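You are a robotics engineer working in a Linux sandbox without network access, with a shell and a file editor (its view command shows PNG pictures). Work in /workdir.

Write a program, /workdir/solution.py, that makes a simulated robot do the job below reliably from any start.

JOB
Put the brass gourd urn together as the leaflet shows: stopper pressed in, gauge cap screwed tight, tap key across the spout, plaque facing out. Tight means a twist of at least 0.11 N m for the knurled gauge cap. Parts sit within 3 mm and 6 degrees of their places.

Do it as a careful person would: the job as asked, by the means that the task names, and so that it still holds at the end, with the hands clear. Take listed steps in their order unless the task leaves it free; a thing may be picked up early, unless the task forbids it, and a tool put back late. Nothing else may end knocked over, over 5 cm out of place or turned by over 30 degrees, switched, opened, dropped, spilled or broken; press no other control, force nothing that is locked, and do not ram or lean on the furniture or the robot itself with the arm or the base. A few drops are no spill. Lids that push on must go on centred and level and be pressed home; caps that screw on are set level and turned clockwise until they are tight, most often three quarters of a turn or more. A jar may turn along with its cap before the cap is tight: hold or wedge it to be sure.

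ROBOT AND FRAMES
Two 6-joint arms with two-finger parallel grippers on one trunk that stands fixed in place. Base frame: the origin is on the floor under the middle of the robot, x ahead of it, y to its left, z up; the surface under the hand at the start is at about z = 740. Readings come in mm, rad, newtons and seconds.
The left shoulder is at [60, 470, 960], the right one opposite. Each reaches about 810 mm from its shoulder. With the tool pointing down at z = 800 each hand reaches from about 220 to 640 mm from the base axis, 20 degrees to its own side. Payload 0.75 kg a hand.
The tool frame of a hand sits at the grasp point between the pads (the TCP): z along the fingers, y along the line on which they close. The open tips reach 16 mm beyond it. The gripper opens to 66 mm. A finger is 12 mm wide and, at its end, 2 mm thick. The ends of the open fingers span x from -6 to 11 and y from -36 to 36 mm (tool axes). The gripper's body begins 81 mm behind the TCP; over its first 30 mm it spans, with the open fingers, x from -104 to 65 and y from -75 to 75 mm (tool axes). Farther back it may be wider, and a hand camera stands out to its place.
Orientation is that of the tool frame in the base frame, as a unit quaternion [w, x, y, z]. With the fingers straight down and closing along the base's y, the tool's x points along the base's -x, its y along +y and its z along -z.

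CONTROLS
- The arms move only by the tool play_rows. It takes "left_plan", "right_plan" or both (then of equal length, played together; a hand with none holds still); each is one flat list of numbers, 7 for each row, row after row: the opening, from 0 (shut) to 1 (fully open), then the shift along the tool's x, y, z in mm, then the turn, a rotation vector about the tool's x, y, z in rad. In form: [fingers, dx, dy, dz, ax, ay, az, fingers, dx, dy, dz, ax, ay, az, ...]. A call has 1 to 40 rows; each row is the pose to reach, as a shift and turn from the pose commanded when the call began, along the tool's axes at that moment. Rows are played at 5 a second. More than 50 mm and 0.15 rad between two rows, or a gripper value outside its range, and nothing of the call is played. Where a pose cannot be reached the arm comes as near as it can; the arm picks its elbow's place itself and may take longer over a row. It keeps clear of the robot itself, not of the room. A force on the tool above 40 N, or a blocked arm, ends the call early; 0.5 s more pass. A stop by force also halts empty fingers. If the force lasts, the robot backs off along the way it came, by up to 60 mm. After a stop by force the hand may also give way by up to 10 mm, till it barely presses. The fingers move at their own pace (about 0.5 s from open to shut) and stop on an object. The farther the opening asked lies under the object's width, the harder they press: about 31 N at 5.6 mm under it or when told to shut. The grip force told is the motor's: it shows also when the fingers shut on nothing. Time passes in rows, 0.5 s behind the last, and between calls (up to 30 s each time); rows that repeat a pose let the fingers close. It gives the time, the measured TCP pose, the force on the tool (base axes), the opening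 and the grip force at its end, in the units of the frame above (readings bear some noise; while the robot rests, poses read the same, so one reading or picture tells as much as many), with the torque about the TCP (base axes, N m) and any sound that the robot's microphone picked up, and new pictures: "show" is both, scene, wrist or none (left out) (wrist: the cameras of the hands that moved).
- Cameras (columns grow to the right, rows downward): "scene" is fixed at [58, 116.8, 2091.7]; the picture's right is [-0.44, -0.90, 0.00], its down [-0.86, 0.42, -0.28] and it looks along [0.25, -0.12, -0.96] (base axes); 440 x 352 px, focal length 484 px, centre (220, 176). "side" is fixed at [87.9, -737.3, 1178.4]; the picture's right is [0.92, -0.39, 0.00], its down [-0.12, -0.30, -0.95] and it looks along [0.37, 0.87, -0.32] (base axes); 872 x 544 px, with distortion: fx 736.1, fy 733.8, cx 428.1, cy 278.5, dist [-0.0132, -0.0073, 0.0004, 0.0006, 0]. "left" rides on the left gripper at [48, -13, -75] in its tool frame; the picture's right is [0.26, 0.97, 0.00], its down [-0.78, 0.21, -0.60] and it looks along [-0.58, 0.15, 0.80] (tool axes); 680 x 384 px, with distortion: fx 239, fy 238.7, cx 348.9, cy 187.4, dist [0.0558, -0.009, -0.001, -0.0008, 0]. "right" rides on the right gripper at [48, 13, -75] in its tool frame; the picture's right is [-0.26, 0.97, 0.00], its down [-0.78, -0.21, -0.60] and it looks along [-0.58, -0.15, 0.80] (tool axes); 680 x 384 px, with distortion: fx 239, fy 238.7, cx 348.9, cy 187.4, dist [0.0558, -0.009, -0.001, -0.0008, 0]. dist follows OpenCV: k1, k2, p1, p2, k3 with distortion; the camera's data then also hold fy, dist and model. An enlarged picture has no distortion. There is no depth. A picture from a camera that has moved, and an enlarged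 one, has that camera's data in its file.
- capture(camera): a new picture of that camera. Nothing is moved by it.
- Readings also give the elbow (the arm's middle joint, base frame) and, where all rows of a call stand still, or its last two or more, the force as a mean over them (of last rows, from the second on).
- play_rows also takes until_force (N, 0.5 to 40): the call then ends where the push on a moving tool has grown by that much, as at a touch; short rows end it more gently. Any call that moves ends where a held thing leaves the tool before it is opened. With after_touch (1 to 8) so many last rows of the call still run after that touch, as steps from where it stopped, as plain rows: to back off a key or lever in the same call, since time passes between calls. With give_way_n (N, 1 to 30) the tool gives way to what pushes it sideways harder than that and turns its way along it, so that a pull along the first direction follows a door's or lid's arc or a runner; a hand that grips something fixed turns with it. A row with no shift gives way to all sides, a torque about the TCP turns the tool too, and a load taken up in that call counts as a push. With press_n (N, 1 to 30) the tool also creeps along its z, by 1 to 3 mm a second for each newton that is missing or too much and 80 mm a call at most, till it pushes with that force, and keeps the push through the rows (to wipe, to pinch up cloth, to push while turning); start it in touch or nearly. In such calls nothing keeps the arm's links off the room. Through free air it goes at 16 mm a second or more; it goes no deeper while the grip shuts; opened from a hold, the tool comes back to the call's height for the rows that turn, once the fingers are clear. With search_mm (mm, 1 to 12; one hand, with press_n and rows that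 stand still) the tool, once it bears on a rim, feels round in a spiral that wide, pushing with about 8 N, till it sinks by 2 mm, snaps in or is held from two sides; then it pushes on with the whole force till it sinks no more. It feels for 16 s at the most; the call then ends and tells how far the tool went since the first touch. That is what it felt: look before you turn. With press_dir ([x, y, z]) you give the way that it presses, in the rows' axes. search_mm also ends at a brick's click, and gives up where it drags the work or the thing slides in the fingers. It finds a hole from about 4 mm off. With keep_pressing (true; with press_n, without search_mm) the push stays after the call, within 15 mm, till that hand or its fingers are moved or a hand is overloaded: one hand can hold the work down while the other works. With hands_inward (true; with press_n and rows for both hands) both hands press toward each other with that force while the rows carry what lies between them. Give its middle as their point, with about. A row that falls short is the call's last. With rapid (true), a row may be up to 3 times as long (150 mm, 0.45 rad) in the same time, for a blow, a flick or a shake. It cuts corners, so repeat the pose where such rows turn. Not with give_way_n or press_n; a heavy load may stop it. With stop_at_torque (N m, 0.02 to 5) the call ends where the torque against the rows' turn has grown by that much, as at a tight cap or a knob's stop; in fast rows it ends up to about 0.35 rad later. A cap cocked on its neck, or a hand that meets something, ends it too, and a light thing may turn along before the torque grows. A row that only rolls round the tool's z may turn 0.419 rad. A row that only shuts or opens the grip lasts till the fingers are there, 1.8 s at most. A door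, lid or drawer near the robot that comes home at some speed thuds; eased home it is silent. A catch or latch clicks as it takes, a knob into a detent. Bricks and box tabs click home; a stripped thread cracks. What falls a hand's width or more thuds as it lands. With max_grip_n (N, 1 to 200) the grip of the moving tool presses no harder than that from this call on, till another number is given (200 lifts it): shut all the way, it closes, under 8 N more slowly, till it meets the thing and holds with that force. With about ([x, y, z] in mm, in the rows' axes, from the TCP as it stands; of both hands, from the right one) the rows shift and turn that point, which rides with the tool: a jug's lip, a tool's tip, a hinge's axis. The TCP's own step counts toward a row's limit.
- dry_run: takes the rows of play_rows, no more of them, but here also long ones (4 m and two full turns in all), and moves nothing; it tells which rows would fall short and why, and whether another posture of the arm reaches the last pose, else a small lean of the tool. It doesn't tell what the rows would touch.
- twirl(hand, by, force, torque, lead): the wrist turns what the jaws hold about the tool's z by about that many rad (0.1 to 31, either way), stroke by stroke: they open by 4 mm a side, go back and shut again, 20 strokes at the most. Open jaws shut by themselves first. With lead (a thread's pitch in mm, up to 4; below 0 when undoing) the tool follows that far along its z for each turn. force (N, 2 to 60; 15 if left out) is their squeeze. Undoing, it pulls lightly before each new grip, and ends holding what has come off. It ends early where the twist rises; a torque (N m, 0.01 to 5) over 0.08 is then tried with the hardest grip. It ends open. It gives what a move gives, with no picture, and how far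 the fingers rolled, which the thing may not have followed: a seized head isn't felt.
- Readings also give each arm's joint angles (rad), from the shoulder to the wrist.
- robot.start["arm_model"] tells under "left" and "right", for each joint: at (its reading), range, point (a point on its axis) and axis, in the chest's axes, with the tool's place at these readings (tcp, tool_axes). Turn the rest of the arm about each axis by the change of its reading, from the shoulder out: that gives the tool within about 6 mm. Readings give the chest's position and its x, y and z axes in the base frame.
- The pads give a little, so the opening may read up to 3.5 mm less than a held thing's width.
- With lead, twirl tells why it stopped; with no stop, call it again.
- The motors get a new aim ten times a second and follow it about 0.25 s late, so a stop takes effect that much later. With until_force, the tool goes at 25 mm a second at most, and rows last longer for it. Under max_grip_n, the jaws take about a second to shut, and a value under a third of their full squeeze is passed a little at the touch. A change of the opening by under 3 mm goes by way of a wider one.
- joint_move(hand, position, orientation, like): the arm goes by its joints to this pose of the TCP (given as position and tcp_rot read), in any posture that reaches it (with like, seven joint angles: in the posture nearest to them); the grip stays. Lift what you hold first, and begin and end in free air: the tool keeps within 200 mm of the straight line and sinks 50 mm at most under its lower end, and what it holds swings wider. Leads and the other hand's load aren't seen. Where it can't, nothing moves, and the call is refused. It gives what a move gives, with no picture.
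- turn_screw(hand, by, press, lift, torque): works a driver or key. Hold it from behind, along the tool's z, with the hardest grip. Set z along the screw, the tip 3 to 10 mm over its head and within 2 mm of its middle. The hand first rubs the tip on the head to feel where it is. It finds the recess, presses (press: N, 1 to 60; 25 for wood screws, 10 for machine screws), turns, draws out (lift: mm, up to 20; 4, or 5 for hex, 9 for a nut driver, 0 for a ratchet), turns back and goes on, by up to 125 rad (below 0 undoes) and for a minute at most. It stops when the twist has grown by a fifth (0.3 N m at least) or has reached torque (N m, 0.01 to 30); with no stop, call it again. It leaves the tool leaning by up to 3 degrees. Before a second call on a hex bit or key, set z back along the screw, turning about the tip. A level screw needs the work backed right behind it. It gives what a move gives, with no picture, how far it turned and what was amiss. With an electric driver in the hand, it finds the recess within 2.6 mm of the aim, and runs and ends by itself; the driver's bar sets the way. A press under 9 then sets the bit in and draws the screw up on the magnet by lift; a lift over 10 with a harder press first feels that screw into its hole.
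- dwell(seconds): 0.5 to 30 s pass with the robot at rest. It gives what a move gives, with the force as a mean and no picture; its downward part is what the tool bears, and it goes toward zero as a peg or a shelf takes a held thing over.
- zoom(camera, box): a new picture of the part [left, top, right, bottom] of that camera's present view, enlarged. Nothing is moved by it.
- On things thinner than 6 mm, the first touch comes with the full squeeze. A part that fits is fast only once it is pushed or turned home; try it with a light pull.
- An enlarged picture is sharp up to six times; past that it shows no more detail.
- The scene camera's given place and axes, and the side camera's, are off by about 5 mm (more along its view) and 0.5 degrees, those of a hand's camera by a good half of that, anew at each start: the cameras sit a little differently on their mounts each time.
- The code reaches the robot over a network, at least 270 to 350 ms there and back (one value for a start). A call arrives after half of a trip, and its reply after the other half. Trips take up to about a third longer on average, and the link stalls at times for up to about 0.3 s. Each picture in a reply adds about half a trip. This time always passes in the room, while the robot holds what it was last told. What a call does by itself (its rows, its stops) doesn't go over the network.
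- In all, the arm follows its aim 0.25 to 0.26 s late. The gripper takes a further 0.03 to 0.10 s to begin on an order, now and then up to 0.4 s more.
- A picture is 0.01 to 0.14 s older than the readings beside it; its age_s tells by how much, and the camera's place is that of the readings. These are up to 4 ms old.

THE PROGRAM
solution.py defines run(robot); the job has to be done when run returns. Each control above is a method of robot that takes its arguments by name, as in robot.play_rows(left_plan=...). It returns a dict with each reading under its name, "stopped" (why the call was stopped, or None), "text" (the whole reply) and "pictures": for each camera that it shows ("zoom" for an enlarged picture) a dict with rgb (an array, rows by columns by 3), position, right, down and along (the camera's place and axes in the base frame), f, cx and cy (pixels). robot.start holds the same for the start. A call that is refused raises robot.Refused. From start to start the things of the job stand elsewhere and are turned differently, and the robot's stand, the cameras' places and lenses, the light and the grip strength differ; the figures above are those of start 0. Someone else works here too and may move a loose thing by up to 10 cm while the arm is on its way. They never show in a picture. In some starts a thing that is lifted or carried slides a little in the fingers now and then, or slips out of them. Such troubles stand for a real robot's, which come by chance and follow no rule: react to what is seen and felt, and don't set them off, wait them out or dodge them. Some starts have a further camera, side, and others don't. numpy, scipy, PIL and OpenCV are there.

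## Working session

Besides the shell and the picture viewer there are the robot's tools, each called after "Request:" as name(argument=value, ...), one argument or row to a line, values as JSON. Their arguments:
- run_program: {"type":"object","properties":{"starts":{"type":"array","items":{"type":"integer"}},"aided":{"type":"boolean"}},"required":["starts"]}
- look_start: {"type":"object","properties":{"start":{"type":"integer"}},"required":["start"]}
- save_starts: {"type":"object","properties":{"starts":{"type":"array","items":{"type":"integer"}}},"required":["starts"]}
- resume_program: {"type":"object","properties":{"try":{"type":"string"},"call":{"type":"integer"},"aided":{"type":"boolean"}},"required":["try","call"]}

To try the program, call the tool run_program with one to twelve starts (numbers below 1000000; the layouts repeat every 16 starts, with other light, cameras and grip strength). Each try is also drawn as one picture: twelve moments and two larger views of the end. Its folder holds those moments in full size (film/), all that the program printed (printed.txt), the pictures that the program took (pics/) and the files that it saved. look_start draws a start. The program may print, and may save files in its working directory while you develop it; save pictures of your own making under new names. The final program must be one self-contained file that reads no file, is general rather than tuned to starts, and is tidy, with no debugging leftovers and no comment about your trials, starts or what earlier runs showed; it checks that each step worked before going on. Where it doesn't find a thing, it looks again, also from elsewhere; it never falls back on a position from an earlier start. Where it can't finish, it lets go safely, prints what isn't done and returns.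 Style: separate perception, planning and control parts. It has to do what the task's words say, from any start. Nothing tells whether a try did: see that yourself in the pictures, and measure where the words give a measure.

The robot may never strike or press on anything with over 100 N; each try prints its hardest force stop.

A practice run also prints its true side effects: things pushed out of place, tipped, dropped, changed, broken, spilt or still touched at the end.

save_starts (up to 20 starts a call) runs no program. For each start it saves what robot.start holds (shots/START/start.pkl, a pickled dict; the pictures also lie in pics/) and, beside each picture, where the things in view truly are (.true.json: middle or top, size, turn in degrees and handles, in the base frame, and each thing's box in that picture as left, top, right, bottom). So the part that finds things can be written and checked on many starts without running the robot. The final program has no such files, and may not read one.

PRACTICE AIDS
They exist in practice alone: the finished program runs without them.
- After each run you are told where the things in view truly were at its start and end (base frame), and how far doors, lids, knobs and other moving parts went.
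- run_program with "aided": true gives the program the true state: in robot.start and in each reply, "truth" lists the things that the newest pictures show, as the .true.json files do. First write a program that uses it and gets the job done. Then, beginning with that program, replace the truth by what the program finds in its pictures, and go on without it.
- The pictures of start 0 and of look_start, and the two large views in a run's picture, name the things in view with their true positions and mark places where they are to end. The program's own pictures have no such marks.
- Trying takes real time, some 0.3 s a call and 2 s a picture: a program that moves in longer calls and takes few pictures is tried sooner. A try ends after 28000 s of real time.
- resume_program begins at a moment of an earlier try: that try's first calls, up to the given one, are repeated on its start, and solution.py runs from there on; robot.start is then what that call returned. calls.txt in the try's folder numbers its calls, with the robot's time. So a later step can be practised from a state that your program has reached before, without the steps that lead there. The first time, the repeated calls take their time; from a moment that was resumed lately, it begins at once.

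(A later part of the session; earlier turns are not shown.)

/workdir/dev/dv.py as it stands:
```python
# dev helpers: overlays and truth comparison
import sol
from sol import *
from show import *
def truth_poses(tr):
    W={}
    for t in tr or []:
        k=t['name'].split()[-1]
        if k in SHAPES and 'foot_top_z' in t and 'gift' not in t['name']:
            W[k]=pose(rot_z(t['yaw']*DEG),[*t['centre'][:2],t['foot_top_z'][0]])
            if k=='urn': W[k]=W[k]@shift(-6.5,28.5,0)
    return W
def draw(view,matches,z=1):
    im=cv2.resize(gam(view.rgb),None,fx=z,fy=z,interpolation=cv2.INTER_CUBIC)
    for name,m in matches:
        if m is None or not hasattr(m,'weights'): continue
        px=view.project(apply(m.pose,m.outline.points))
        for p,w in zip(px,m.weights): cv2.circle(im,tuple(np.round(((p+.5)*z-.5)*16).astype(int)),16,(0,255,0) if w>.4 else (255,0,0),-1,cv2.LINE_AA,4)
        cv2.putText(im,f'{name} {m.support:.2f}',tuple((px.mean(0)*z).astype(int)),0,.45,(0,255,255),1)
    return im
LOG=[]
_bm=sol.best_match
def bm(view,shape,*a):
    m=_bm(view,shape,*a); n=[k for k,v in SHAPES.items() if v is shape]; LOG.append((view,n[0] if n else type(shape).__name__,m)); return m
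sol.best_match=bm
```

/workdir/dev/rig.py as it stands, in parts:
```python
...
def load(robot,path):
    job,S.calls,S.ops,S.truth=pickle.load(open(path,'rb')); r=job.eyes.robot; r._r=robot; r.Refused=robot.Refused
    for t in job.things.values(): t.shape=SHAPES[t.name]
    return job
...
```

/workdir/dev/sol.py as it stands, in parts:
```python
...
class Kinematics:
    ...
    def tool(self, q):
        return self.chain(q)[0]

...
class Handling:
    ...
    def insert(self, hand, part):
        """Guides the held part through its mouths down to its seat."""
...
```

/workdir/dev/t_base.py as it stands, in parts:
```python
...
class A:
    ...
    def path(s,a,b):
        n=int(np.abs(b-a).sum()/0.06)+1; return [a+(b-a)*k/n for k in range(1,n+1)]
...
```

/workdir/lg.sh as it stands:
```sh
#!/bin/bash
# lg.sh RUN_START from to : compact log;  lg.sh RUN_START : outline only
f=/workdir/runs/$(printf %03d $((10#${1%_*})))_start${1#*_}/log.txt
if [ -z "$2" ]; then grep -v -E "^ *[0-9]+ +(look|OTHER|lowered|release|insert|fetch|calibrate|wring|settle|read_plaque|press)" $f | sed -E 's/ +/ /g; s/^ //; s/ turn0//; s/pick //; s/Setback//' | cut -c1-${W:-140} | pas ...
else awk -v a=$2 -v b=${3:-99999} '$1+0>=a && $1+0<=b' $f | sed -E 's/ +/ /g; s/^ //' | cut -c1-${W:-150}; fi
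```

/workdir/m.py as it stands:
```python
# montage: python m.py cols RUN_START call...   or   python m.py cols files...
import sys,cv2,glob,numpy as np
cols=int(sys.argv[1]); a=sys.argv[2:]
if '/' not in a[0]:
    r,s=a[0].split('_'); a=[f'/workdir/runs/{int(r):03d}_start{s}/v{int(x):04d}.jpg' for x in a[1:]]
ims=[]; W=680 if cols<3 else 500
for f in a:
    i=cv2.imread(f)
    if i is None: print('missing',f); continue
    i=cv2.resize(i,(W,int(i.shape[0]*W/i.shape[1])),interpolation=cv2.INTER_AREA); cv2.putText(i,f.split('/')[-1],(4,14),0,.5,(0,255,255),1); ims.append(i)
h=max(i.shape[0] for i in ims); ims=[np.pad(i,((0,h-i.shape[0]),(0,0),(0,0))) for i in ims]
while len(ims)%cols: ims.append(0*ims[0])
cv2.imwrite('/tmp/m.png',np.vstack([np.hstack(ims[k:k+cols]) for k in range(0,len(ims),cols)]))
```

```bash
cd /workdir && ./lg.sh 33_7 235 345 | sed -E 's/ dH[0-9.]+//; s/ (dome|urn|stem|basket)\.[0-9]+//g' | grep -v OTHER | cut -c1-110; python m.py 3 33_7 212 216 224 227 217 230
```

```text
238 look disc.88 seat[0.4 1. 19.9][1 0] in[7 0 6] t46/-0 e[0.1 0.9 0.4]
238 lowered -0.1
241 look stem- disc.89 seat[0.9 -0.2 10.][1 0] in[7 0 6] t46/-0 e[-0.1 1.6 0.5]
244 look stem- disc.90 seat[-0.4 0.4 8.1][1 0] in[7 0 6] t46/-0 e[0.5 0.7 -0.4]
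244 lowered 8.1
246 look urn- disc.91 seat[0.2 -0.3 32.4][0 1] in[7 0 6] t46/-0 e[-0. 1.4 -0.1]
251 look disc.90 seat[-0.9 -1.1 30.8][1 0] in[7 0 6] t46/-0 e[-0.9 1.5 0.3]
256 look disc.90 seat[0.3 -2.4 23.1][1 -1] in[7 0 6] t46/-0 e[-0.4 1.4 -0.4]
256 lowered 3.1
258 look disc.91 seat[1.6 -2.9 29.5][0 0] in[7 0 6] t46/-0 e[0.1 1.3 -0.]
266 settle [-0.4 -0.2 -8.3]
267 look disc.89 seat[-0.1 2.1 38.][1 -1] in[7 0 6] t46/-0 e[-0.8 1.3 0.5]
275 look disc.89 seat[0.2 1.7 31.2][0 0] in[7 0 6] t46/-0 e[-0.2 1.2 0.7]
280 look disc.88 seat[1. 3. 21.6][0 -1] in[7 0 6] t46/-0 e[-0. 1.3 0.1]
280 lowered 1.6
283 look disc.90 seat[0.6 2.5 10.5][1 -1] in[7 0 6] t46/-0 e[-0.6 0.7 0.]
283 lowered 10.5
285 look disc.91 seat[1.7 4.1 33.][-1 0] in[7 0 6] t46/-0 e[0.1 1.5 0.5]
292 look disc.90 seat[1.1 -0.3 28.9][0 0] in[7 0 6] t46/-0 e[0.7 0.6 0.4]
297 look disc.88 seat[1.7 0.8 21.1][0 -1] in[7 0 6] t46/-0 e[0.7 0.8 -0.4]
297 lowered 1.1
300 look! disc.88 seat[1.6 -1. 11.4][1 -1] in[7 0 6] t46/-0 e[-0.2 1.1 -0.1]
300 lowered 11.4
301 !! Setback('the disc does not go in')
301 regain
303 STOPPED stopped in row 6 (right hand): the held thing left the tool; the commanded pose is now the measure
303 !! Stopped('stopped in row 6 (right hand): the held thing left the tool; the commanded pose is now the mea
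303 regain
305 survey
321 find disc True [637.7 318.8 740.] 0.92 0.79 0.85 0.84 0.63
321 above leaflet.87 rack.78 stand.89 stopper.70 cap.92 key.79 tube.85 plaque.84 disc.63
321 fetch disc
321 pick disc left q0.67 tilt38 turn0
324 look disc.50!
327 settle [-1.4 0.6 -1.5]
328 look disc.47!
331 look disc.46
332 settle [-1.2 0.5 -0.]
334 look disc.18
336 look Jaws.76 disc.22
336 !! Setback('the disc is not where it should be')
336 regain
337 survey
```

View /tmp/m.png

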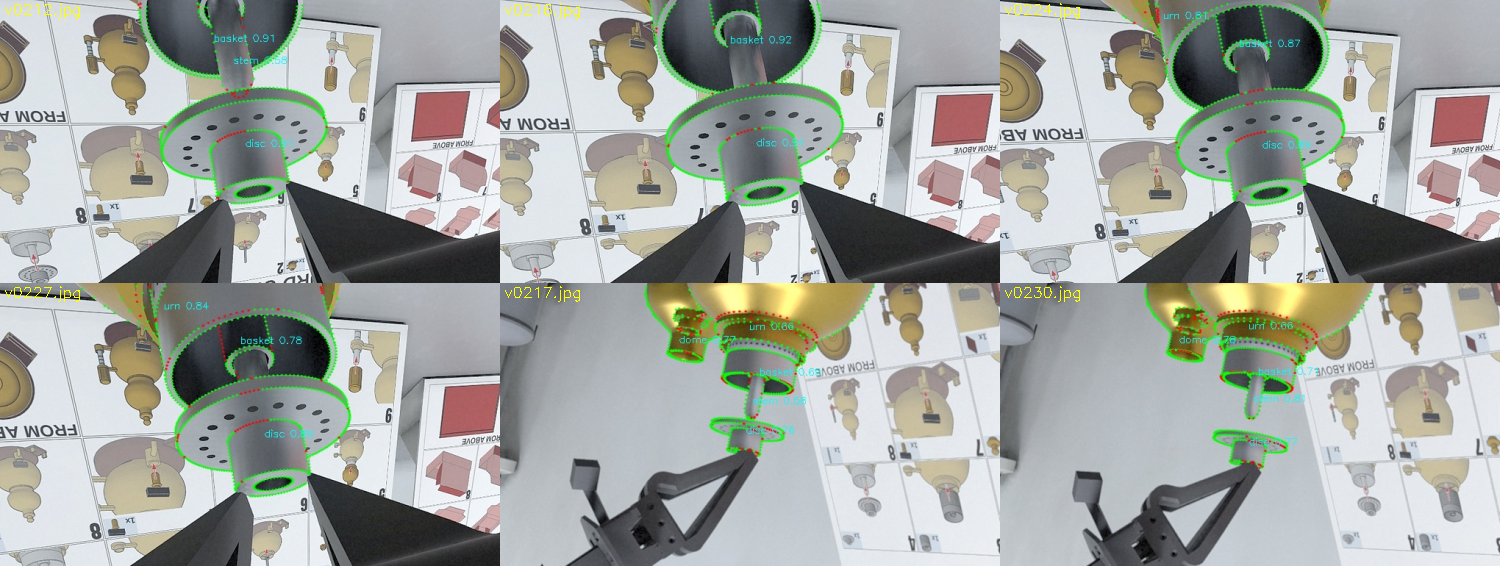

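```bash
cd /workdir && python - <<'E'
import sys; sys.path.insert(0,'dev')
from rig import *
st,ops=pickle.load(open('runs/033_start7/ops.pkl','rb'))
np.set_printoptions(precision=3)
for o in ops:
    if o[0]=='take' and (222<=o[1]<=228 or 239<=o[1]<=245 or 256<=o[1]<=272): 
        K=Kinematics((60,-470,960)); print(o[1],o[3],K.tool(o[3])[:3,3].round(1),o[4])
E
```

```text
222 [ 0.843  0.732  0.968 -0.476  0.734  0.623] [554.3  -7.1 967.3] 19.2
223 [ 0.845  0.732  0.978 -0.496  0.724  0.648] [554.5  -7.2 965.6] 19.2
225 [ 0.847  0.732  0.965 -0.489  0.737  0.641] [554.1  -6.6 968.7] 19.2
226 [ 0.848  0.736  0.994 -0.513  0.699  0.672] [554.2  -5.5 959.9] 19.2
228 [ 0.841  0.741  0.9   -0.445  0.792  0.579] [557.   -6.1 981.9] 19.2
239 [ 0.849  0.737  0.983 -0.506  0.716  0.66 ] [553.5  -5.6 961.5] 19.2
240 [ 0.851  0.737  1.013 -0.524  0.692  0.684] [551.6  -6.1 952.6] 19.2
242 [ 0.848  0.743  0.984 -0.499  0.71   0.653] [553.3  -4.6 957. ] 19.2
243 [ 0.852  0.742  1.012 -0.532  0.683  0.696] [552.1  -4.4 950.7] 19.2
245 [ 0.848  0.744  0.911 -0.449  0.795  0.586] [553.   -5.  975.2] 19.2
257 [ 0.852  0.72   0.975 -0.485  0.746  0.613] [549.5  -6.1 971.6] 19.2
260 [ 0.848  0.719  0.953 -0.48   0.745  0.607] [553.2  -4.9 981.5] 19.2
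261 [ 0.847  0.719  0.964 -0.487  0.731  0.613] [553.8  -5.1 978.9] 19.2
262 [ 0.847  0.718  0.99  -0.499  0.712  0.627] [553.2  -6.5 971.4] 19.2
263 [ 0.85   0.718  0.96  -0.496  0.742  0.627] [553.2  -5.5 980.4] 19.2
264 [ 0.845  0.718  0.98  -0.49   0.718  0.616] [554.2  -6.7 974.7] 19.2
265 [ 0.848  0.717  0.989 -0.508  0.715  0.642] [553.5  -7.  972.6] 19.2
266 [ 0.849  0.718  0.963 -0.499  0.736  0.632] [553.9  -5.6 979.9] 19.2
269 [ 0.849  0.726  0.919 -0.475  0.779  0.593] [554.3  -5.1 987.5] 19.2
270 [ 0.853  0.725  0.966 -0.51   0.739  0.641] [552.8  -5.4 974.6] 19.2
271 [ 0.848  0.725  0.971 -0.499  0.734  0.628] [554.   -6.9 972.3] 19.2
272 [ 0.85   0.735  0.936 -0.496  0.76   0.623] [555.2  -5.2 977.5] 19.2
```

```bash
cd /workdir && ls && wc -l src/*.py dev/*.py
```

```text
build.py
dev
lg.sh
m.py
mont.py
pics
res.sh
runs
shots
show.py
solution.py
src
start0
summ.py
   304 src/a_geometry.py
   181 src/b_models.py
    72 src/c_kinematics.py
   174 src/d_belief.py
   236 src/e_vision.py
   313 src/f_eyes.py
   298 src/g_planning.py
   158 src/h_control.py
   277 src/i_handling.py
   203 src/j_job.py
    25 dev/dv.py
    11 dev/f2.py
    16 dev/f3.py
    34 dev/f4.py
    26 dev/f5.py
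    55 dev/feas.py
    43 dev/fit_finger.py
    52 dev/fit_parts.py
    44 dev/fit_urn.py
    39 dev/fit_urn2.py
    12 dev/fr1.py
    43 dev/fr2.py
    24 dev/fric.py
    75 dev/kin0.py
    98 dev/mfit.py
     9 dev/mos.py
     9 dev/plot.py
    15 dev/rect.py
    34 dev/replay.py
   119 dev/rig.py
    16 dev/servo_an.py
    17 dev/servo_an2.py
    12 dev/show.py
  2234 dev/sol.py
    68 dev/t_base.py
    23 dev/t_collect.py
    13 dev/t_inside.py
    21 dev/t_modes.py
    15 dev/t_press.py
    16 dev/t_probe.py
     3 dev/t_res.py
     3 dev/t_run.py
    21 dev/t_screw.py
    68 dev/t_servo.py
    22 dev/t_servo2.py
    18 dev/t_turn.py
    24 dev/tp1.py
    18 dev/tp2.py
     6 dev/truth.py
     8 dev/tv1.py
    36 dev/tv2.py
  5661 total
```

```bash
cd /workdir && cat src/a_geometry.py src/b_models.py
```

```text
"""Assembles the brass gourd urn with two arms, guided by their cameras."""
import copy
import itertools
from dataclasses import dataclass, replace
from functools import cached_property, partial

import cv2
import numpy as np
from scipy.spatial import ConvexHull, cKDTree

# ======================================================================
# Geometry: poses are 4 x 4 matrices, lengths mm, angles rad
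# ======================================================================

UP = np.array([0.0, 0.0, 1.0])
DEG = np.pi / 180


def unit(v):
    v = np.asarray(v, float)
    return v / np.maximum(np.linalg.norm(v, axis=-1, keepdims=True), 1e-12)


def rot(vector):
    return cv2.Rodrigues(np.asarray(vector, float))[0]


def rot_vector(R):
    w = 0.5 * np.array([R[2, 1] - R[1, 2], R[0, 2] - R[2, 0], R[1, 0] - R[0, 1]])
    sine, cosine = np.linalg.norm(w), 0.5 * (np.trace(R) - 1)
    if cosine < -0.99:
        return cv2.Rodrigues(np.ascontiguousarray(R))[0].ravel()
    return w if sine < 1e-9 else w * np.arctan2(sine, cosine) / sine


def rot_x(a):
    c, s = np.cos(a), np.sin(a)
    return np.array([[1, 0, 0], [0, c, -s], [0, s, c]])


def rot_y(a):
    c, s = np.cos(a), np.sin(a)
    return np.array([[c, 0, s], [0, 1, 0], [-s, 0, c]])


def rot_z(a):
    c, s = np.cos(a), np.sin(a)
    return np.array([[c, -s, 0], [s, c, 0], [0, 0, 1]])


def pose(R=None, p=(0, 0, 0)):
    T = np.eye(4)
    if R is not None:
        T[:3, :3] = R
    T[:3, 3] = p
    return T


def shift(x, y, z):
    return pose(None, (x, y, z))


def inverse(T):
    return pose(T[:3, :3].T, -T[:3, :3].T @ T[:3, 3])


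def apply(T, points):
    return np.asarray(points, float) @ T[:3, :3].T + T[:3, 3]


def from_six(v):
    return pose(rot(v[3:]), v[:3])


def to_six(T):
    return np.concatenate([T[:3, 3], rot_vector(T[:3, :3])])


def adjoint(T):
    """Turns a small move in the pose's own axes into a twist of its parent's frame."""
    A = np.zeros((6, 6))
    A[:3, :3] = A[3:, 3:] = T[:3, :3]
    A[:3, 3:] = np.cross(T[:3, 3], T[:3, :3].T).T
    return A


def spin(angle):
    return pose(rot_z(angle))


def raised(T, height):
    return shift(0, 0, height) @ T


def between(A, B, part):
    return pose(A[:3, :3] @ rot(part * rot_vector(A[:3, :3].T @ B[:3, :3])), A[:3, 3] + part * (B - A)[:3, 3])


def wrap(angle, period=2 * np.pi):
    return (angle + period / 2) % period - period / 2


def heading(T):
    return np.arctan2(T[1, 0], T[0, 0])


def lean(T):
    """Angle between a pose's z axis and the vertical."""
    return np.arccos(np.clip(T[2, 2], -1, 1))


def spread(counts):
    """For items with these sample counts: each sample's item and its fraction along it."""
    item = np.repeat(np.arange(len(counts)), counts)
    first = np.repeat(np.cumsum(counts) - counts, counts)
    return item, (np.arange(len(item)) - first + 0.5) / counts[item]


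class Lathe:
    """Solid of revolution. The profile (r, z) runs counter-clockwise; `soft` vertices draw
    no crease, `marks` are vertices that carry a printed line."""

    def __init__(self, profile, frame=None, paint="brass", soft=(), marks=()):
        self.frame = np.eye(4) if frame is None else frame
        self.paint = paint
        self.start = np.array(profile, float)
        self.run = np.roll(self.start, -1, 0) - self.start
        self.length = np.linalg.norm(self.run, axis=1)
        self.normal = np.column_stack([self.run[:, 1], -self.run[:, 0]]) / self.length[:, None]
        before = np.roll(self.normal, 1, 0)
        self.turn = np.arctan2(before[:, 0] * self.normal[:, 1] - before[:, 1] * self.normal[:, 0],
                               np.sum(before * self.normal, 1))
        self.bisector = unit(before + self.normal)
        self.crease = np.abs(self.turn) > 55 * DEG
        self.crease[list(soft)] = False
        self.crease[list(marks)] = True
        low, high = self.start[:, 1].min(), self.start[:, 1].max()
        self.centre = apply(self.frame, (0, 0, (low + high) / 2))
        self.radius = np.hypot(self.start[:, 0], self.start[:, 1] - (low + high) / 2).max()
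        self.corner = np.array([0, low - 30])
        cells = np.round(2 * (self.start - self.corner)).astype(np.int32)
        inside = cv2.fillPoly(np.zeros(cells.max(0)[::-1] + 60, np.uint8), [cells], 1)
        self.field = (cv2.distanceTransform(1 - inside, cv2.DIST_L2, 0) - cv2.distanceTransform(inside, cv2.DIST_L2, 0)
                      + inside) / 2

    def moved(self, T):
        twin = copy.copy(self)
        twin.frame, twin.centre = T @ self.frame, apply(T, self.centre)
        return twin

    def distance(self, points):
        p = apply(inverse(self.frame), points)
        cell = 2 * (np.column_stack([np.hypot(p[:, 0], p[:, 1]), p[:, 2]]) - self.corner)
        held = np.clip(cell, 0, np.array(self.field.shape[::-1]) - 1)
        column, row = np.round(held).astype(int).T
        return self.field[row, column] + 0.4 * np.linalg.norm(cell - held, axis=1)

    def surface(self, step):
        """Points and outward normals all over the solid."""
        index, along = spread(np.ceil(self.length / step).astype(int))
        r = self.start[index, 0] + self.run[index, 0] * along
        ring, part = spread(np.ceil(2 * np.pi * r / step).astype(int))
        where = index[ring], along[ring], 2 * np.pi * part
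        return self.place(*where), self.directions(*where)[1]

    def place(self, index, along, azimuth):
        r, z = (self.start[index] + self.run[index] * along[:, None]).T
        return apply(self.frame, np.column_stack([r * np.cos(azimuth), r * np.sin(azimuth), z]))

    def pick(self, eye, step):
        """Chooses samples on the creases and the outline as seen from `eye`."""
        eye = apply(inverse(self.frame), eye)
        distance, bearing = np.hypot(eye[0], eye[1]), np.arctan2(eye[1], eye[0])
        (r, z), (nr, nz) = self.start.T, self.normal.T
        level = nr * r + nz * (z - eye[2])
        ring, part = spread(np.where(r > 0, np.maximum(2 * np.pi * r / step, 8), 0).astype(int))
        across = distance * np.cos(2 * np.pi * part)
        front, front_before = nr[ring] * across > level[ring], nr[ring - 1] * across > level[ring - 1]
        rim = (front != front_before) & (self.turn[ring] > 0)
        keep = rim | (front & front_before & self.crease[ring])
        grazed = (nr > 1e-3) & (np.abs(level) < nr * distance)
        side, along = spread(np.where(grazed, np.round(self.length / step), 0).astype(int))
        offset = np.arccos(np.clip(level[side] / (nr[side] * distance), -1, 1))
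        where = (np.concatenate([ring[keep], side, side]),
                 np.concatenate([np.zeros(keep.sum()), along, along]),
                 bearing + np.concatenate([2 * np.pi * part[keep], offset, -offset]))
        return where, np.concatenate([rim[keep], np.ones(2 * len(side), bool)])

    def directions(self, index, along, azimuth):
        """Tangents and outward normals of the samples."""
        c, s, on_ring = np.cos(azimuth), np.sin(azimuth), (along == 0)[:, None]
        dr, dz = (self.run[index] / self.length[index, None]).T
        nr, nz = np.where(on_ring, self.bisector[index], self.normal[index]).T
        tangent = np.where(on_ring, np.column_stack([-s, c, 0 * c]), np.column_stack([dr * c, dr * s, dz]))
        return tangent @ self.frame[:3, :3].T, np.column_stack([nr * c, nr * s, nz]) @ self.frame[:3, :3].T

    def first_hit(self, eye, points):
        """Where each ray from the eye (0) through its point (1) first meets the solid."""
        back = inverse(self.frame)
        eye = apply(back, eye)
        ray = apply(back, points) - eye
        (r, z), (nr, nz) = self.start.T, self.normal.T
        level, dz = nr * r + nz * (z - eye[2]), ray[:, 2:]
        a = nr ** 2 * np.sum(ray[:, :2] ** 2, 1)[:, None] - (nz * dz) ** 2
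        b = nr ** 2 * (ray[:, :2] @ eye[:2])[:, None] + level * nz * dz
        c = nr ** 2 * (eye[:2] @ eye[:2]) - level ** 2
        square = np.where(np.abs(nr) < 1e-6, 0, b * b - a * c)
        best = np.full(len(ray), np.inf)
        for sign in (-1, 1):
            t = (-b + sign * np.sqrt(np.abs(square))) / np.where(np.abs(a) < 1e-12, 1e-12, a)
            hit_r = np.hypot(eye[0] + t * ray[:, :1], eye[1] + t * ray[:, 1:2]) - r
            hit_z = eye[2] + t * dz - z
            along = (hit_r * self.run[:, 0] + hit_z * self.run[:, 1]) / self.length ** 2
            good = (square >= 0) & (t > 0) & (along >= 0) & (along <= 1) & (np.abs(hit_r * nr + hit_z * nz) < 0.01)
            best = np.minimum(best, np.where(good, t, np.inf).min(1))
        return best


class Block:
    """Convex solid, the hull of the given corners."""

    def __init__(self, corners, frame=None, paint="brass"):
        self.corners = np.array(corners, float) if frame is None else apply(frame, corners)
        self.paint = paint
        hull = ConvexHull(self.corners)
        self.planes, self.faces = hull.equations, self.corners[hull.simplices]
        self.sides = np.unique(self.planes.round(6), axis=0)
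        edges = [(*np.delete(hull.simplices[f], k), f, g)
                 for f, row in enumerate(hull.neighbors) for k, g in enumerate(row)
                 if f < g and self.planes[f, :3] @ self.planes[g, :3] < 0.9999]
        self.a, self.b, self.f, self.g = np.array(edges).T
        self.length = np.linalg.norm(self.corners[self.a] - self.corners[self.b], axis=1)
        self.crease = np.sum(self.planes[self.f, :3] * self.planes[self.g, :3], 1) < 0.5
        self.centre = (self.corners.min(0) + self.corners.max(0)) / 2
        self.radius = np.linalg.norm(self.corners - self.centre, axis=1).max()

    def moved(self, T):
        return Block(self.corners, T, self.paint)

    def distance(self, points):
        return (points @ self.sides[:, :3].T + self.sides[:, 3]).max(1)

    def surface(self, step):
        points, normals = [], []
        for face, plane in zip(self.faces, self.planes):
            n = int(np.linalg.norm(face - np.roll(face, 1, 0), axis=1).max() / step * 1.5) + 1
            mix = np.array([(i, j, n - i - j) for i in range(n + 1) for j in range(n + 1 - i)]) / n
            points.append(mix @ face)
            normals.append(np.tile(plane[:3], (len(mix), 1)))
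        points, normals = np.vstack([self.corners] + points), np.vstack([unit(self.corners - self.centre)] + normals)
        _, first = np.unique(np.floor(points / step), axis=0, return_index=True)
        return points[first], normals[first]

    def place(self, index, along):
        return self.corners[self.a[index]] * (1 - along[:, None]) + self.corners[self.b[index]] * along[:, None]

    def pick(self, eye, step):
        front = self.planes[:, :3] @ eye + self.planes[:, 3] > 0
        rim = front[self.f] != front[self.g]
        shown = (rim | (front[self.f] & self.crease)) & (self.length > 2)
        index, along = spread(np.where(shown, np.round(self.length / step), 0).astype(int))
        return (index, along), rim[index]

    def directions(self, index, along):
        return (unit(self.corners[self.b[index]] - self.corners[self.a[index]]),
                unit(self.planes[self.f[index], :3] + self.planes[self.g[index], :3]))

    def first_hit(self, eye, points):
        height = self.sides[:, :3] @ eye + self.sides[:, 3]
        rate = (points - eye) @ self.sides[:, :3].T
        t = -height / np.where(np.abs(rate) < 1e-9, 1e-9, rate)
        enter, leave = np.where(rate < -1e-9, t, 0).max(1), np.where(rate >= -1e-9, t, np.inf).min(1)
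        return np.where((enter < leave) & (enter > 0), enter, np.inf)


def box(xs, ys, zs, frame=None, paint="brass", rounded=0.0):
    corners = np.array(list(itertools.product(xs, ys, zs)), float)
    if rounded:
        out = np.sign(corners - corners.mean(0))
        ways = unit([w for w in itertools.product((0, 1), repeat=3) if any(w)])
        corners = np.concatenate([corners + rounded * out * (w - 1) for w in ways])
    return Block(corners, frame, paint)


def rod(start, end, radius):
    way = unit(np.subtract(end, start))
    side = unit(np.cross(way, UP if abs(way[2]) < 0.9 else (1, 0, 0)))
    ring = [radius * (np.cos(a) * side + np.sin(a) * np.cross(way, side)) for a in np.arange(6) * np.pi / 3]
    return Block([np.add(p, r) for p in (start, end) for r in ring], paint="dark")


def first_hits(solids, eye, points):
    """Per ray from the eye through a point: the nearest hit (1 is the point) and the solid's number."""
    ray = points - eye
    way = unit(ray)
    best, which = np.full(len(points), np.inf), np.full(len(points), -1)
    for number, solid in enumerate(solids):
        to_centre = solid.centre - eye
        near = np.flatnonzero(to_centre @ to_centre - (way @ to_centre) ** 2 < solid.radius ** 2)
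        if len(near):
            t = solid.first_hit(eye, points[near])
            closer = t < best[near]
            best[near[closer]], which[near[closer]] = t[closer], number
    return best, which
# ======================================================================
# Models: the shapes of the kit, its surroundings and the grippers
# ======================================================================

TABLE_Z = 740.0
TAP_R, GAUGE_R, HOLDER_R, HOLDER_BEARING = 98.5, 96.5, 100.2, -135 * DEG


class Shape:
    """A rigid group of solids. Its origin is the middle of its foot, with z up."""

    def __init__(self, solids, round_=False, step=5.0):
        self.solids, self.round = solids, round_
        self.cloud = np.vstack([s.surface(step)[0] for s in solids])
        self.low, self.high = self.cloud.min(0), self.cloud.max(0)
        self.centre = (self.low + self.high) / 2
        self.radius = np.linalg.norm(self.cloud - self.centre, axis=1).max()

    def shows(self, points, rim):
        """Which of its edge samples are true enough to be matched."""
        return np.ones(len(points), bool)

    def distance(self, points, cap):
        """Signed distances of the points from the shape, as far as they are under `cap`."""
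        best = np.full(len(points), float(cap))
        near = np.flatnonzero(np.maximum(self.low - points, points - self.high).max(1) < cap)
        for solid in self.solids if len(near) else ():
            close = near[np.linalg.norm(points[near] - solid.centre, axis=1) < solid.radius + cap]
            best[close] = np.minimum(best[close], solid.distance(points[close]))
        return best


def urn_shape():
    belly = [(0, 17), (41, 17), (41, 24), (46.4, 28), (51.6, 32), (56.6, 36), (63.2, 44), (67.2, 52), (70, 60),
             (71.9, 70), (71.5, 80), (69, 90), (65.2, 100), (60.8, 108), (54.2, 116), (46.3, 122), (38.2, 128),
             (34, 131), (28, 131), (28, 30), (0, 30)]
    tap, gauge, holder = shift(0, -TAP_R, 0), shift(GAUGE_R, 0, 0), spin(HOLDER_BEARING)
    pipe = pose(rot_x(np.pi / 2), (0, 0, 52.4))
    solids = [
        Lathe([(0, 0), (76, 0), (76, 15.9), (73.8, 18.1), (0, 18.1)], paint="wood"),
        Lathe(belly, soft=(1, 17, 18, 19)),
        Lathe([(28.6, 130.7), (36.1, 130.7), (36.1, 136), (30.1, 136), (30.1, 148), (28.6, 148)], soft=(0,)),
        Lathe([(0, 39.9), (12.4, 39.9), (12.4, 65.5), (8.9, 65.5), (7.5, 62.5), (7.5, 41), (0, 41)], tap,
              soft=(5,), marks=(3,)),
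        Lathe([(0, 55), (5.4, 55), (5.4, 87), (0, 87)], pipe, soft=(1, 2)),
        Lathe([(0, 110), (4.9, 110), (4.9, 121), (0, 121)], pipe, soft=(1, 2)),
        Lathe([(0, 37.3), (4.9, 37.3), (4.9, 45.4), (0, 45.4)], shift(0, -128.1, 0), soft=(2,)),
        Lathe([(6.8, 103.8), (13.5, 103.8), (13.5, 109.8), (9.2, 109.8), (9.2, 117.9), (7.7, 117.9), (6.8, 116)],
              gauge, marks=(5,)),
        Lathe([(0, 44.5), (10.6, 44.5), (10.6, 59.5), (8.8, 59.5), (7, 56.5), (7, 47), (0, 47)], gauge,
              soft=(5,), marks=(3,)),
        box((55, 84), (-4.3, 4.3), (103.8, 108.9)),
        box((50, 87), (-4.3, 4.3), (48, 52.1)),
        box((60, 109.2), (-29, 29), (3.4, 10.9), holder, "wood")]
    for side in (1, -1):
        solids.append(box((93.6, 106.9), (26.4 * side, 29 * side), (10.9, 27.2), holder))
        for x, inward in ((93.6, 1), (106.9, -1)):
            lip = ((0, 10.9), (3, 10.9), (3, 20), (1, 27.2), (0, 27.2))
            solids.append(Block([(x + inward * t, side * y, z) for t, z in lip for y in (22.1, 26.4)], holder))
    return Shape(solids, step=8)


def turned(*profiles):
    return Shape([Lathe(profile, paint=paint, **rest) for profile, paint, rest in profiles], round_=True)


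def leaflet_shape():
    board = pose(rot_y(30 * DEG))
    return Shape([box((0, 2), (-210, 210), (0, 305), board, "pale")], step=25)


SHAPES = {
    "urn": urn_shape(),
    "rack": Shape([box((-25, 125), (-18, 18), (0, 21.7), paint="wood")], step=8),
    "stand": Shape([box((-19.5, 19.5), (-16, 16), (0, 4), paint="wood")]
                   + [box((7.4 * a, 19.5 * a), (3.6 * b, 16 * b), (4, 13.7), paint="wood")
                      for a in (1, -1) for b in (1, -1)]),
    "leaflet": leaflet_shape(),
    "stem": turned(([(0, 0), (21.5, 0), (23, 2), (23, 5), (6.5, 15), (5, 17.5), (5, 81.8), (11, 81.8), (11, 84.8),
                     (5, 84.8), (5, 160.5), (2, 165), (0, 165)], "steel", dict(soft=(4, 5, 6, 9)))),
    "basket": turned(([(5.7, 0), (22.4, 0), (24.95, 3.5), (24.95, 37.9), (24.95, 55), (23.3, 55), (23.3, 3),
                       (7.15, 3), (7.15, 50), (5.65, 50)], "steel", dict(marks=(3,)))),
    "disc": turned(([(5.7, 0), (24.95, 0), (24.95, 3), (11, 3), (11, 17), (5.7, 17)], "steel", {})),
    "dome": turned(([(31, 0), (35.1, 0), (35.1, 12), (38.4, 16), (41.7, 20), (45.6, 25), (48.3, 31), (49.3, 37),
                     (49.2, 44), (47.9, 52), (44.5, 60), (37.6, 68), (27.1, 76), (19.3, 82), (16.5, 87),
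                     (16.5, 104), (14.7, 104), (14, 100), (14, 80), (31, 55)], "brass", dict(marks=(2,)))),
    "stopper": turned(([(0, 0), (11, 0), (15, 10), (0, 10)], "dark", dict(soft=(2,))),
                      ([(0, 10), (17.9, 10), (17.9, 13.6), (13, 15.8), (8, 17.5), (8, 27.7), (10.3, 31.3),
                        (10.3, 33.4), (8, 37.5), (0, 39)], "brass", dict(soft=range(3, 9), marks=(2,)))),
    "cap": turned(([(9.3, 0), (13.55, 0), (13.55, 34.9), (10.8, 36.8), (0, 37), (0, 30), (9.3, 30)],
                   "brass", dict(marks=(2,)))),
    "key": Shape([Lathe([(0, 0), (5.5, 0), (6.9, 2), (6.9, 24.6), (9, 24.7), (5, 27.8), (5, 33), (0, 33)],
                        soft=(3, 5, 6)),
                  box((-20.1, 20.1), (-6, 6), (31.8, 46.8), paint="dark", rounded=3.0)]),
    "tube": turned(([(0, 0), (5, 0), (6, 2)] + [(6, 22.5 + 10 * k) for k in range(5)] + [(6, 88), (5, 90), (0, 90)],
                    "pale", dict(marks=range(3, 8), soft=(9,)))),
    "plaque": Shape([box((-24.8, 24.8), (-3, 3), (0, 43.7), paint="red")]),
}


FULL_OPENING = 66.0
PAD = np.array([3.0, 0.0, 8.0])     # where a part is held, in the tool's axes
ANY_WAY = tuple(np.arange(36) * 10 * DEG)


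@dataclass(frozen=True)
class Grip:
    height: float               # of the held point, on the part's axis
    width: float
    bearings: tuple = ANY_WAY   # ways the tool may point, in the part's axes; all leave the part looking alike

    @property
    def opening(self):
        return min(self.width + 16, FULL_OPENING)


@dataclass(frozen=True)
class Mouth:
    """A place where a part has to find its way in or over something."""
    height: float               # of the part above its seat
    guide: str = "urn"          # the thing whose top it is centred on
    snug: bool = True           # from here on the part is led, and the hand only follows


@dataclass(frozen=True)
class Part:
    name: str
    seat: np.ndarray            # its finished pose, in the urn's axes
    mouths: tuple
    grips: tuple
    mass: float
    leans: tuple = (0.0,)       # tilts about its x axis with which it still goes in
    proud: float = 0.0          # how high above the seat it rests before it is pressed or screwed home


PARTS = {part.name: part for part in (      # in the leaflet's order
    Part("stem", shift(0, 0, 30), (Mouth(118, snug=False), Mouth(7)), (Grip(150, 10),), 0.05),
    Part("basket", shift(0, 0, 115), (Mouth(80, "stem", False), Mouth(33)), (Grip(49, 50),), 0.04),
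    Part("disc", shift(0, 0, 170), (Mouth(25, "basket"),), (Grip(15, 22),), 0.03),
    Part("dome", shift(0, 0, 136), (Mouth(59, snug=False), Mouth(12)), (Grip(99, 33),), 0.15),
    Part("stopper", shift(0, 0, 230), (Mouth(10, "dome"),), (Grip(33.5, 20),), 0.03, proud=2),
    Part("key", shift(0, -TAP_R, 43.8), (Mouth(21.7),),
         (Grip(42, 12, (0, np.pi)), Grip(43, 40, (np.pi / 2, -np.pi / 2))), 0.03),
    Part("tube", shift(GAUGE_R, 0, 50), (Mouth(68),), (Grip(83, 12),), 0.02),
    Part("cap", shift(GAUGE_R, 0, 110), (Mouth(30, "tube", False), Mouth(8)), (Grip(28, 27),), 0.03, proud=4.3),
    Part("plaque", spin(HOLDER_BEARING) @ shift(HOLDER_R, 0, 10.9) @ spin(np.pi / 2), (Mouth(16.3),),
         tuple(Grip(36, 50 if k % 2 else 6, (k * np.pi / 2,)) for k in range(4)), 0.02,
         leans=(0.0, 2 * DEG, 4 * DEG)))}
NECK_GRIP = Grip(148, 60)


class Jaws(Shape):
    """Both fingers' wedges and knuckles. Only their outer outline is true enough to be matched."""

    def __init__(self, opening):
        super().__init__([solid.moved(shift(0, side * opening / 2, 0)) for side in (1, -1)
                          for solid in finger_solids(side)[:2]], step=20)

    def shows(self, points, rim):
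        return rim & ((points[:, 2] > -33) | ((points[:, 2] < -36) & (points[:, 0] > 19.5)))


def finger_solids(side):
    """One finger of a shut gripper: the wedge, the knuckle and the carriage."""
    sections = ((16, (-1.6, 8.5), (-0.4, 0.4)), (-35, (-19.2, 18.7), (4.3, 22.8)))
    return [Block([(x, side * y, z) for z, xs, ys in sections for x in xs for y in ys], paint="dark"),
            Lathe([(0, 6), (8.3, 6), (8.3, 25.5), (0, 25.5)], pose(rot_x(-side * np.pi / 2), (18.6, 0, -48.7)), "dark"),
            box((-24, 19), (5 * side, 26 * side), (-72, -38), paint="dark")]


FINGERS = {side: Shape(finger_solids(side), step=6) for side in (1, -1)}
FINGERTIPS = {side: Shape([Block([(x, side * y, z) for z, xs, ys in ((16, (-1.6, 8.5), (0, 1.5)),
                                                                     (-4, (-8.5, 12.5), (1.4, 9.2)))
                                  for x in xs for y in ys])], step=2.5) for side in (1, -1)}
PALM = [Shape([solid], step=10) for solid in (
    box((-27, 27), (-76, 76), (-102, -73), paint="dark"),
    box((-45, 28), (-26, 26), (-150, -102), paint="dark"),
    box((-28, 28), (-32, 32), (-222, -150), paint="dark"),
    Block([(x, y, z) for x, z in ((-118, -118), (-104, -86), (-70, -106), (-78, -138), (-45, -138), (-45, -118))
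           for y in (-25, 25)], paint="dark"))]
LENS = {side: Shape([box((44, 66), (side, -27 * side), (-97, -72), paint="dark")], step=8) for side in (1, -1)}
```

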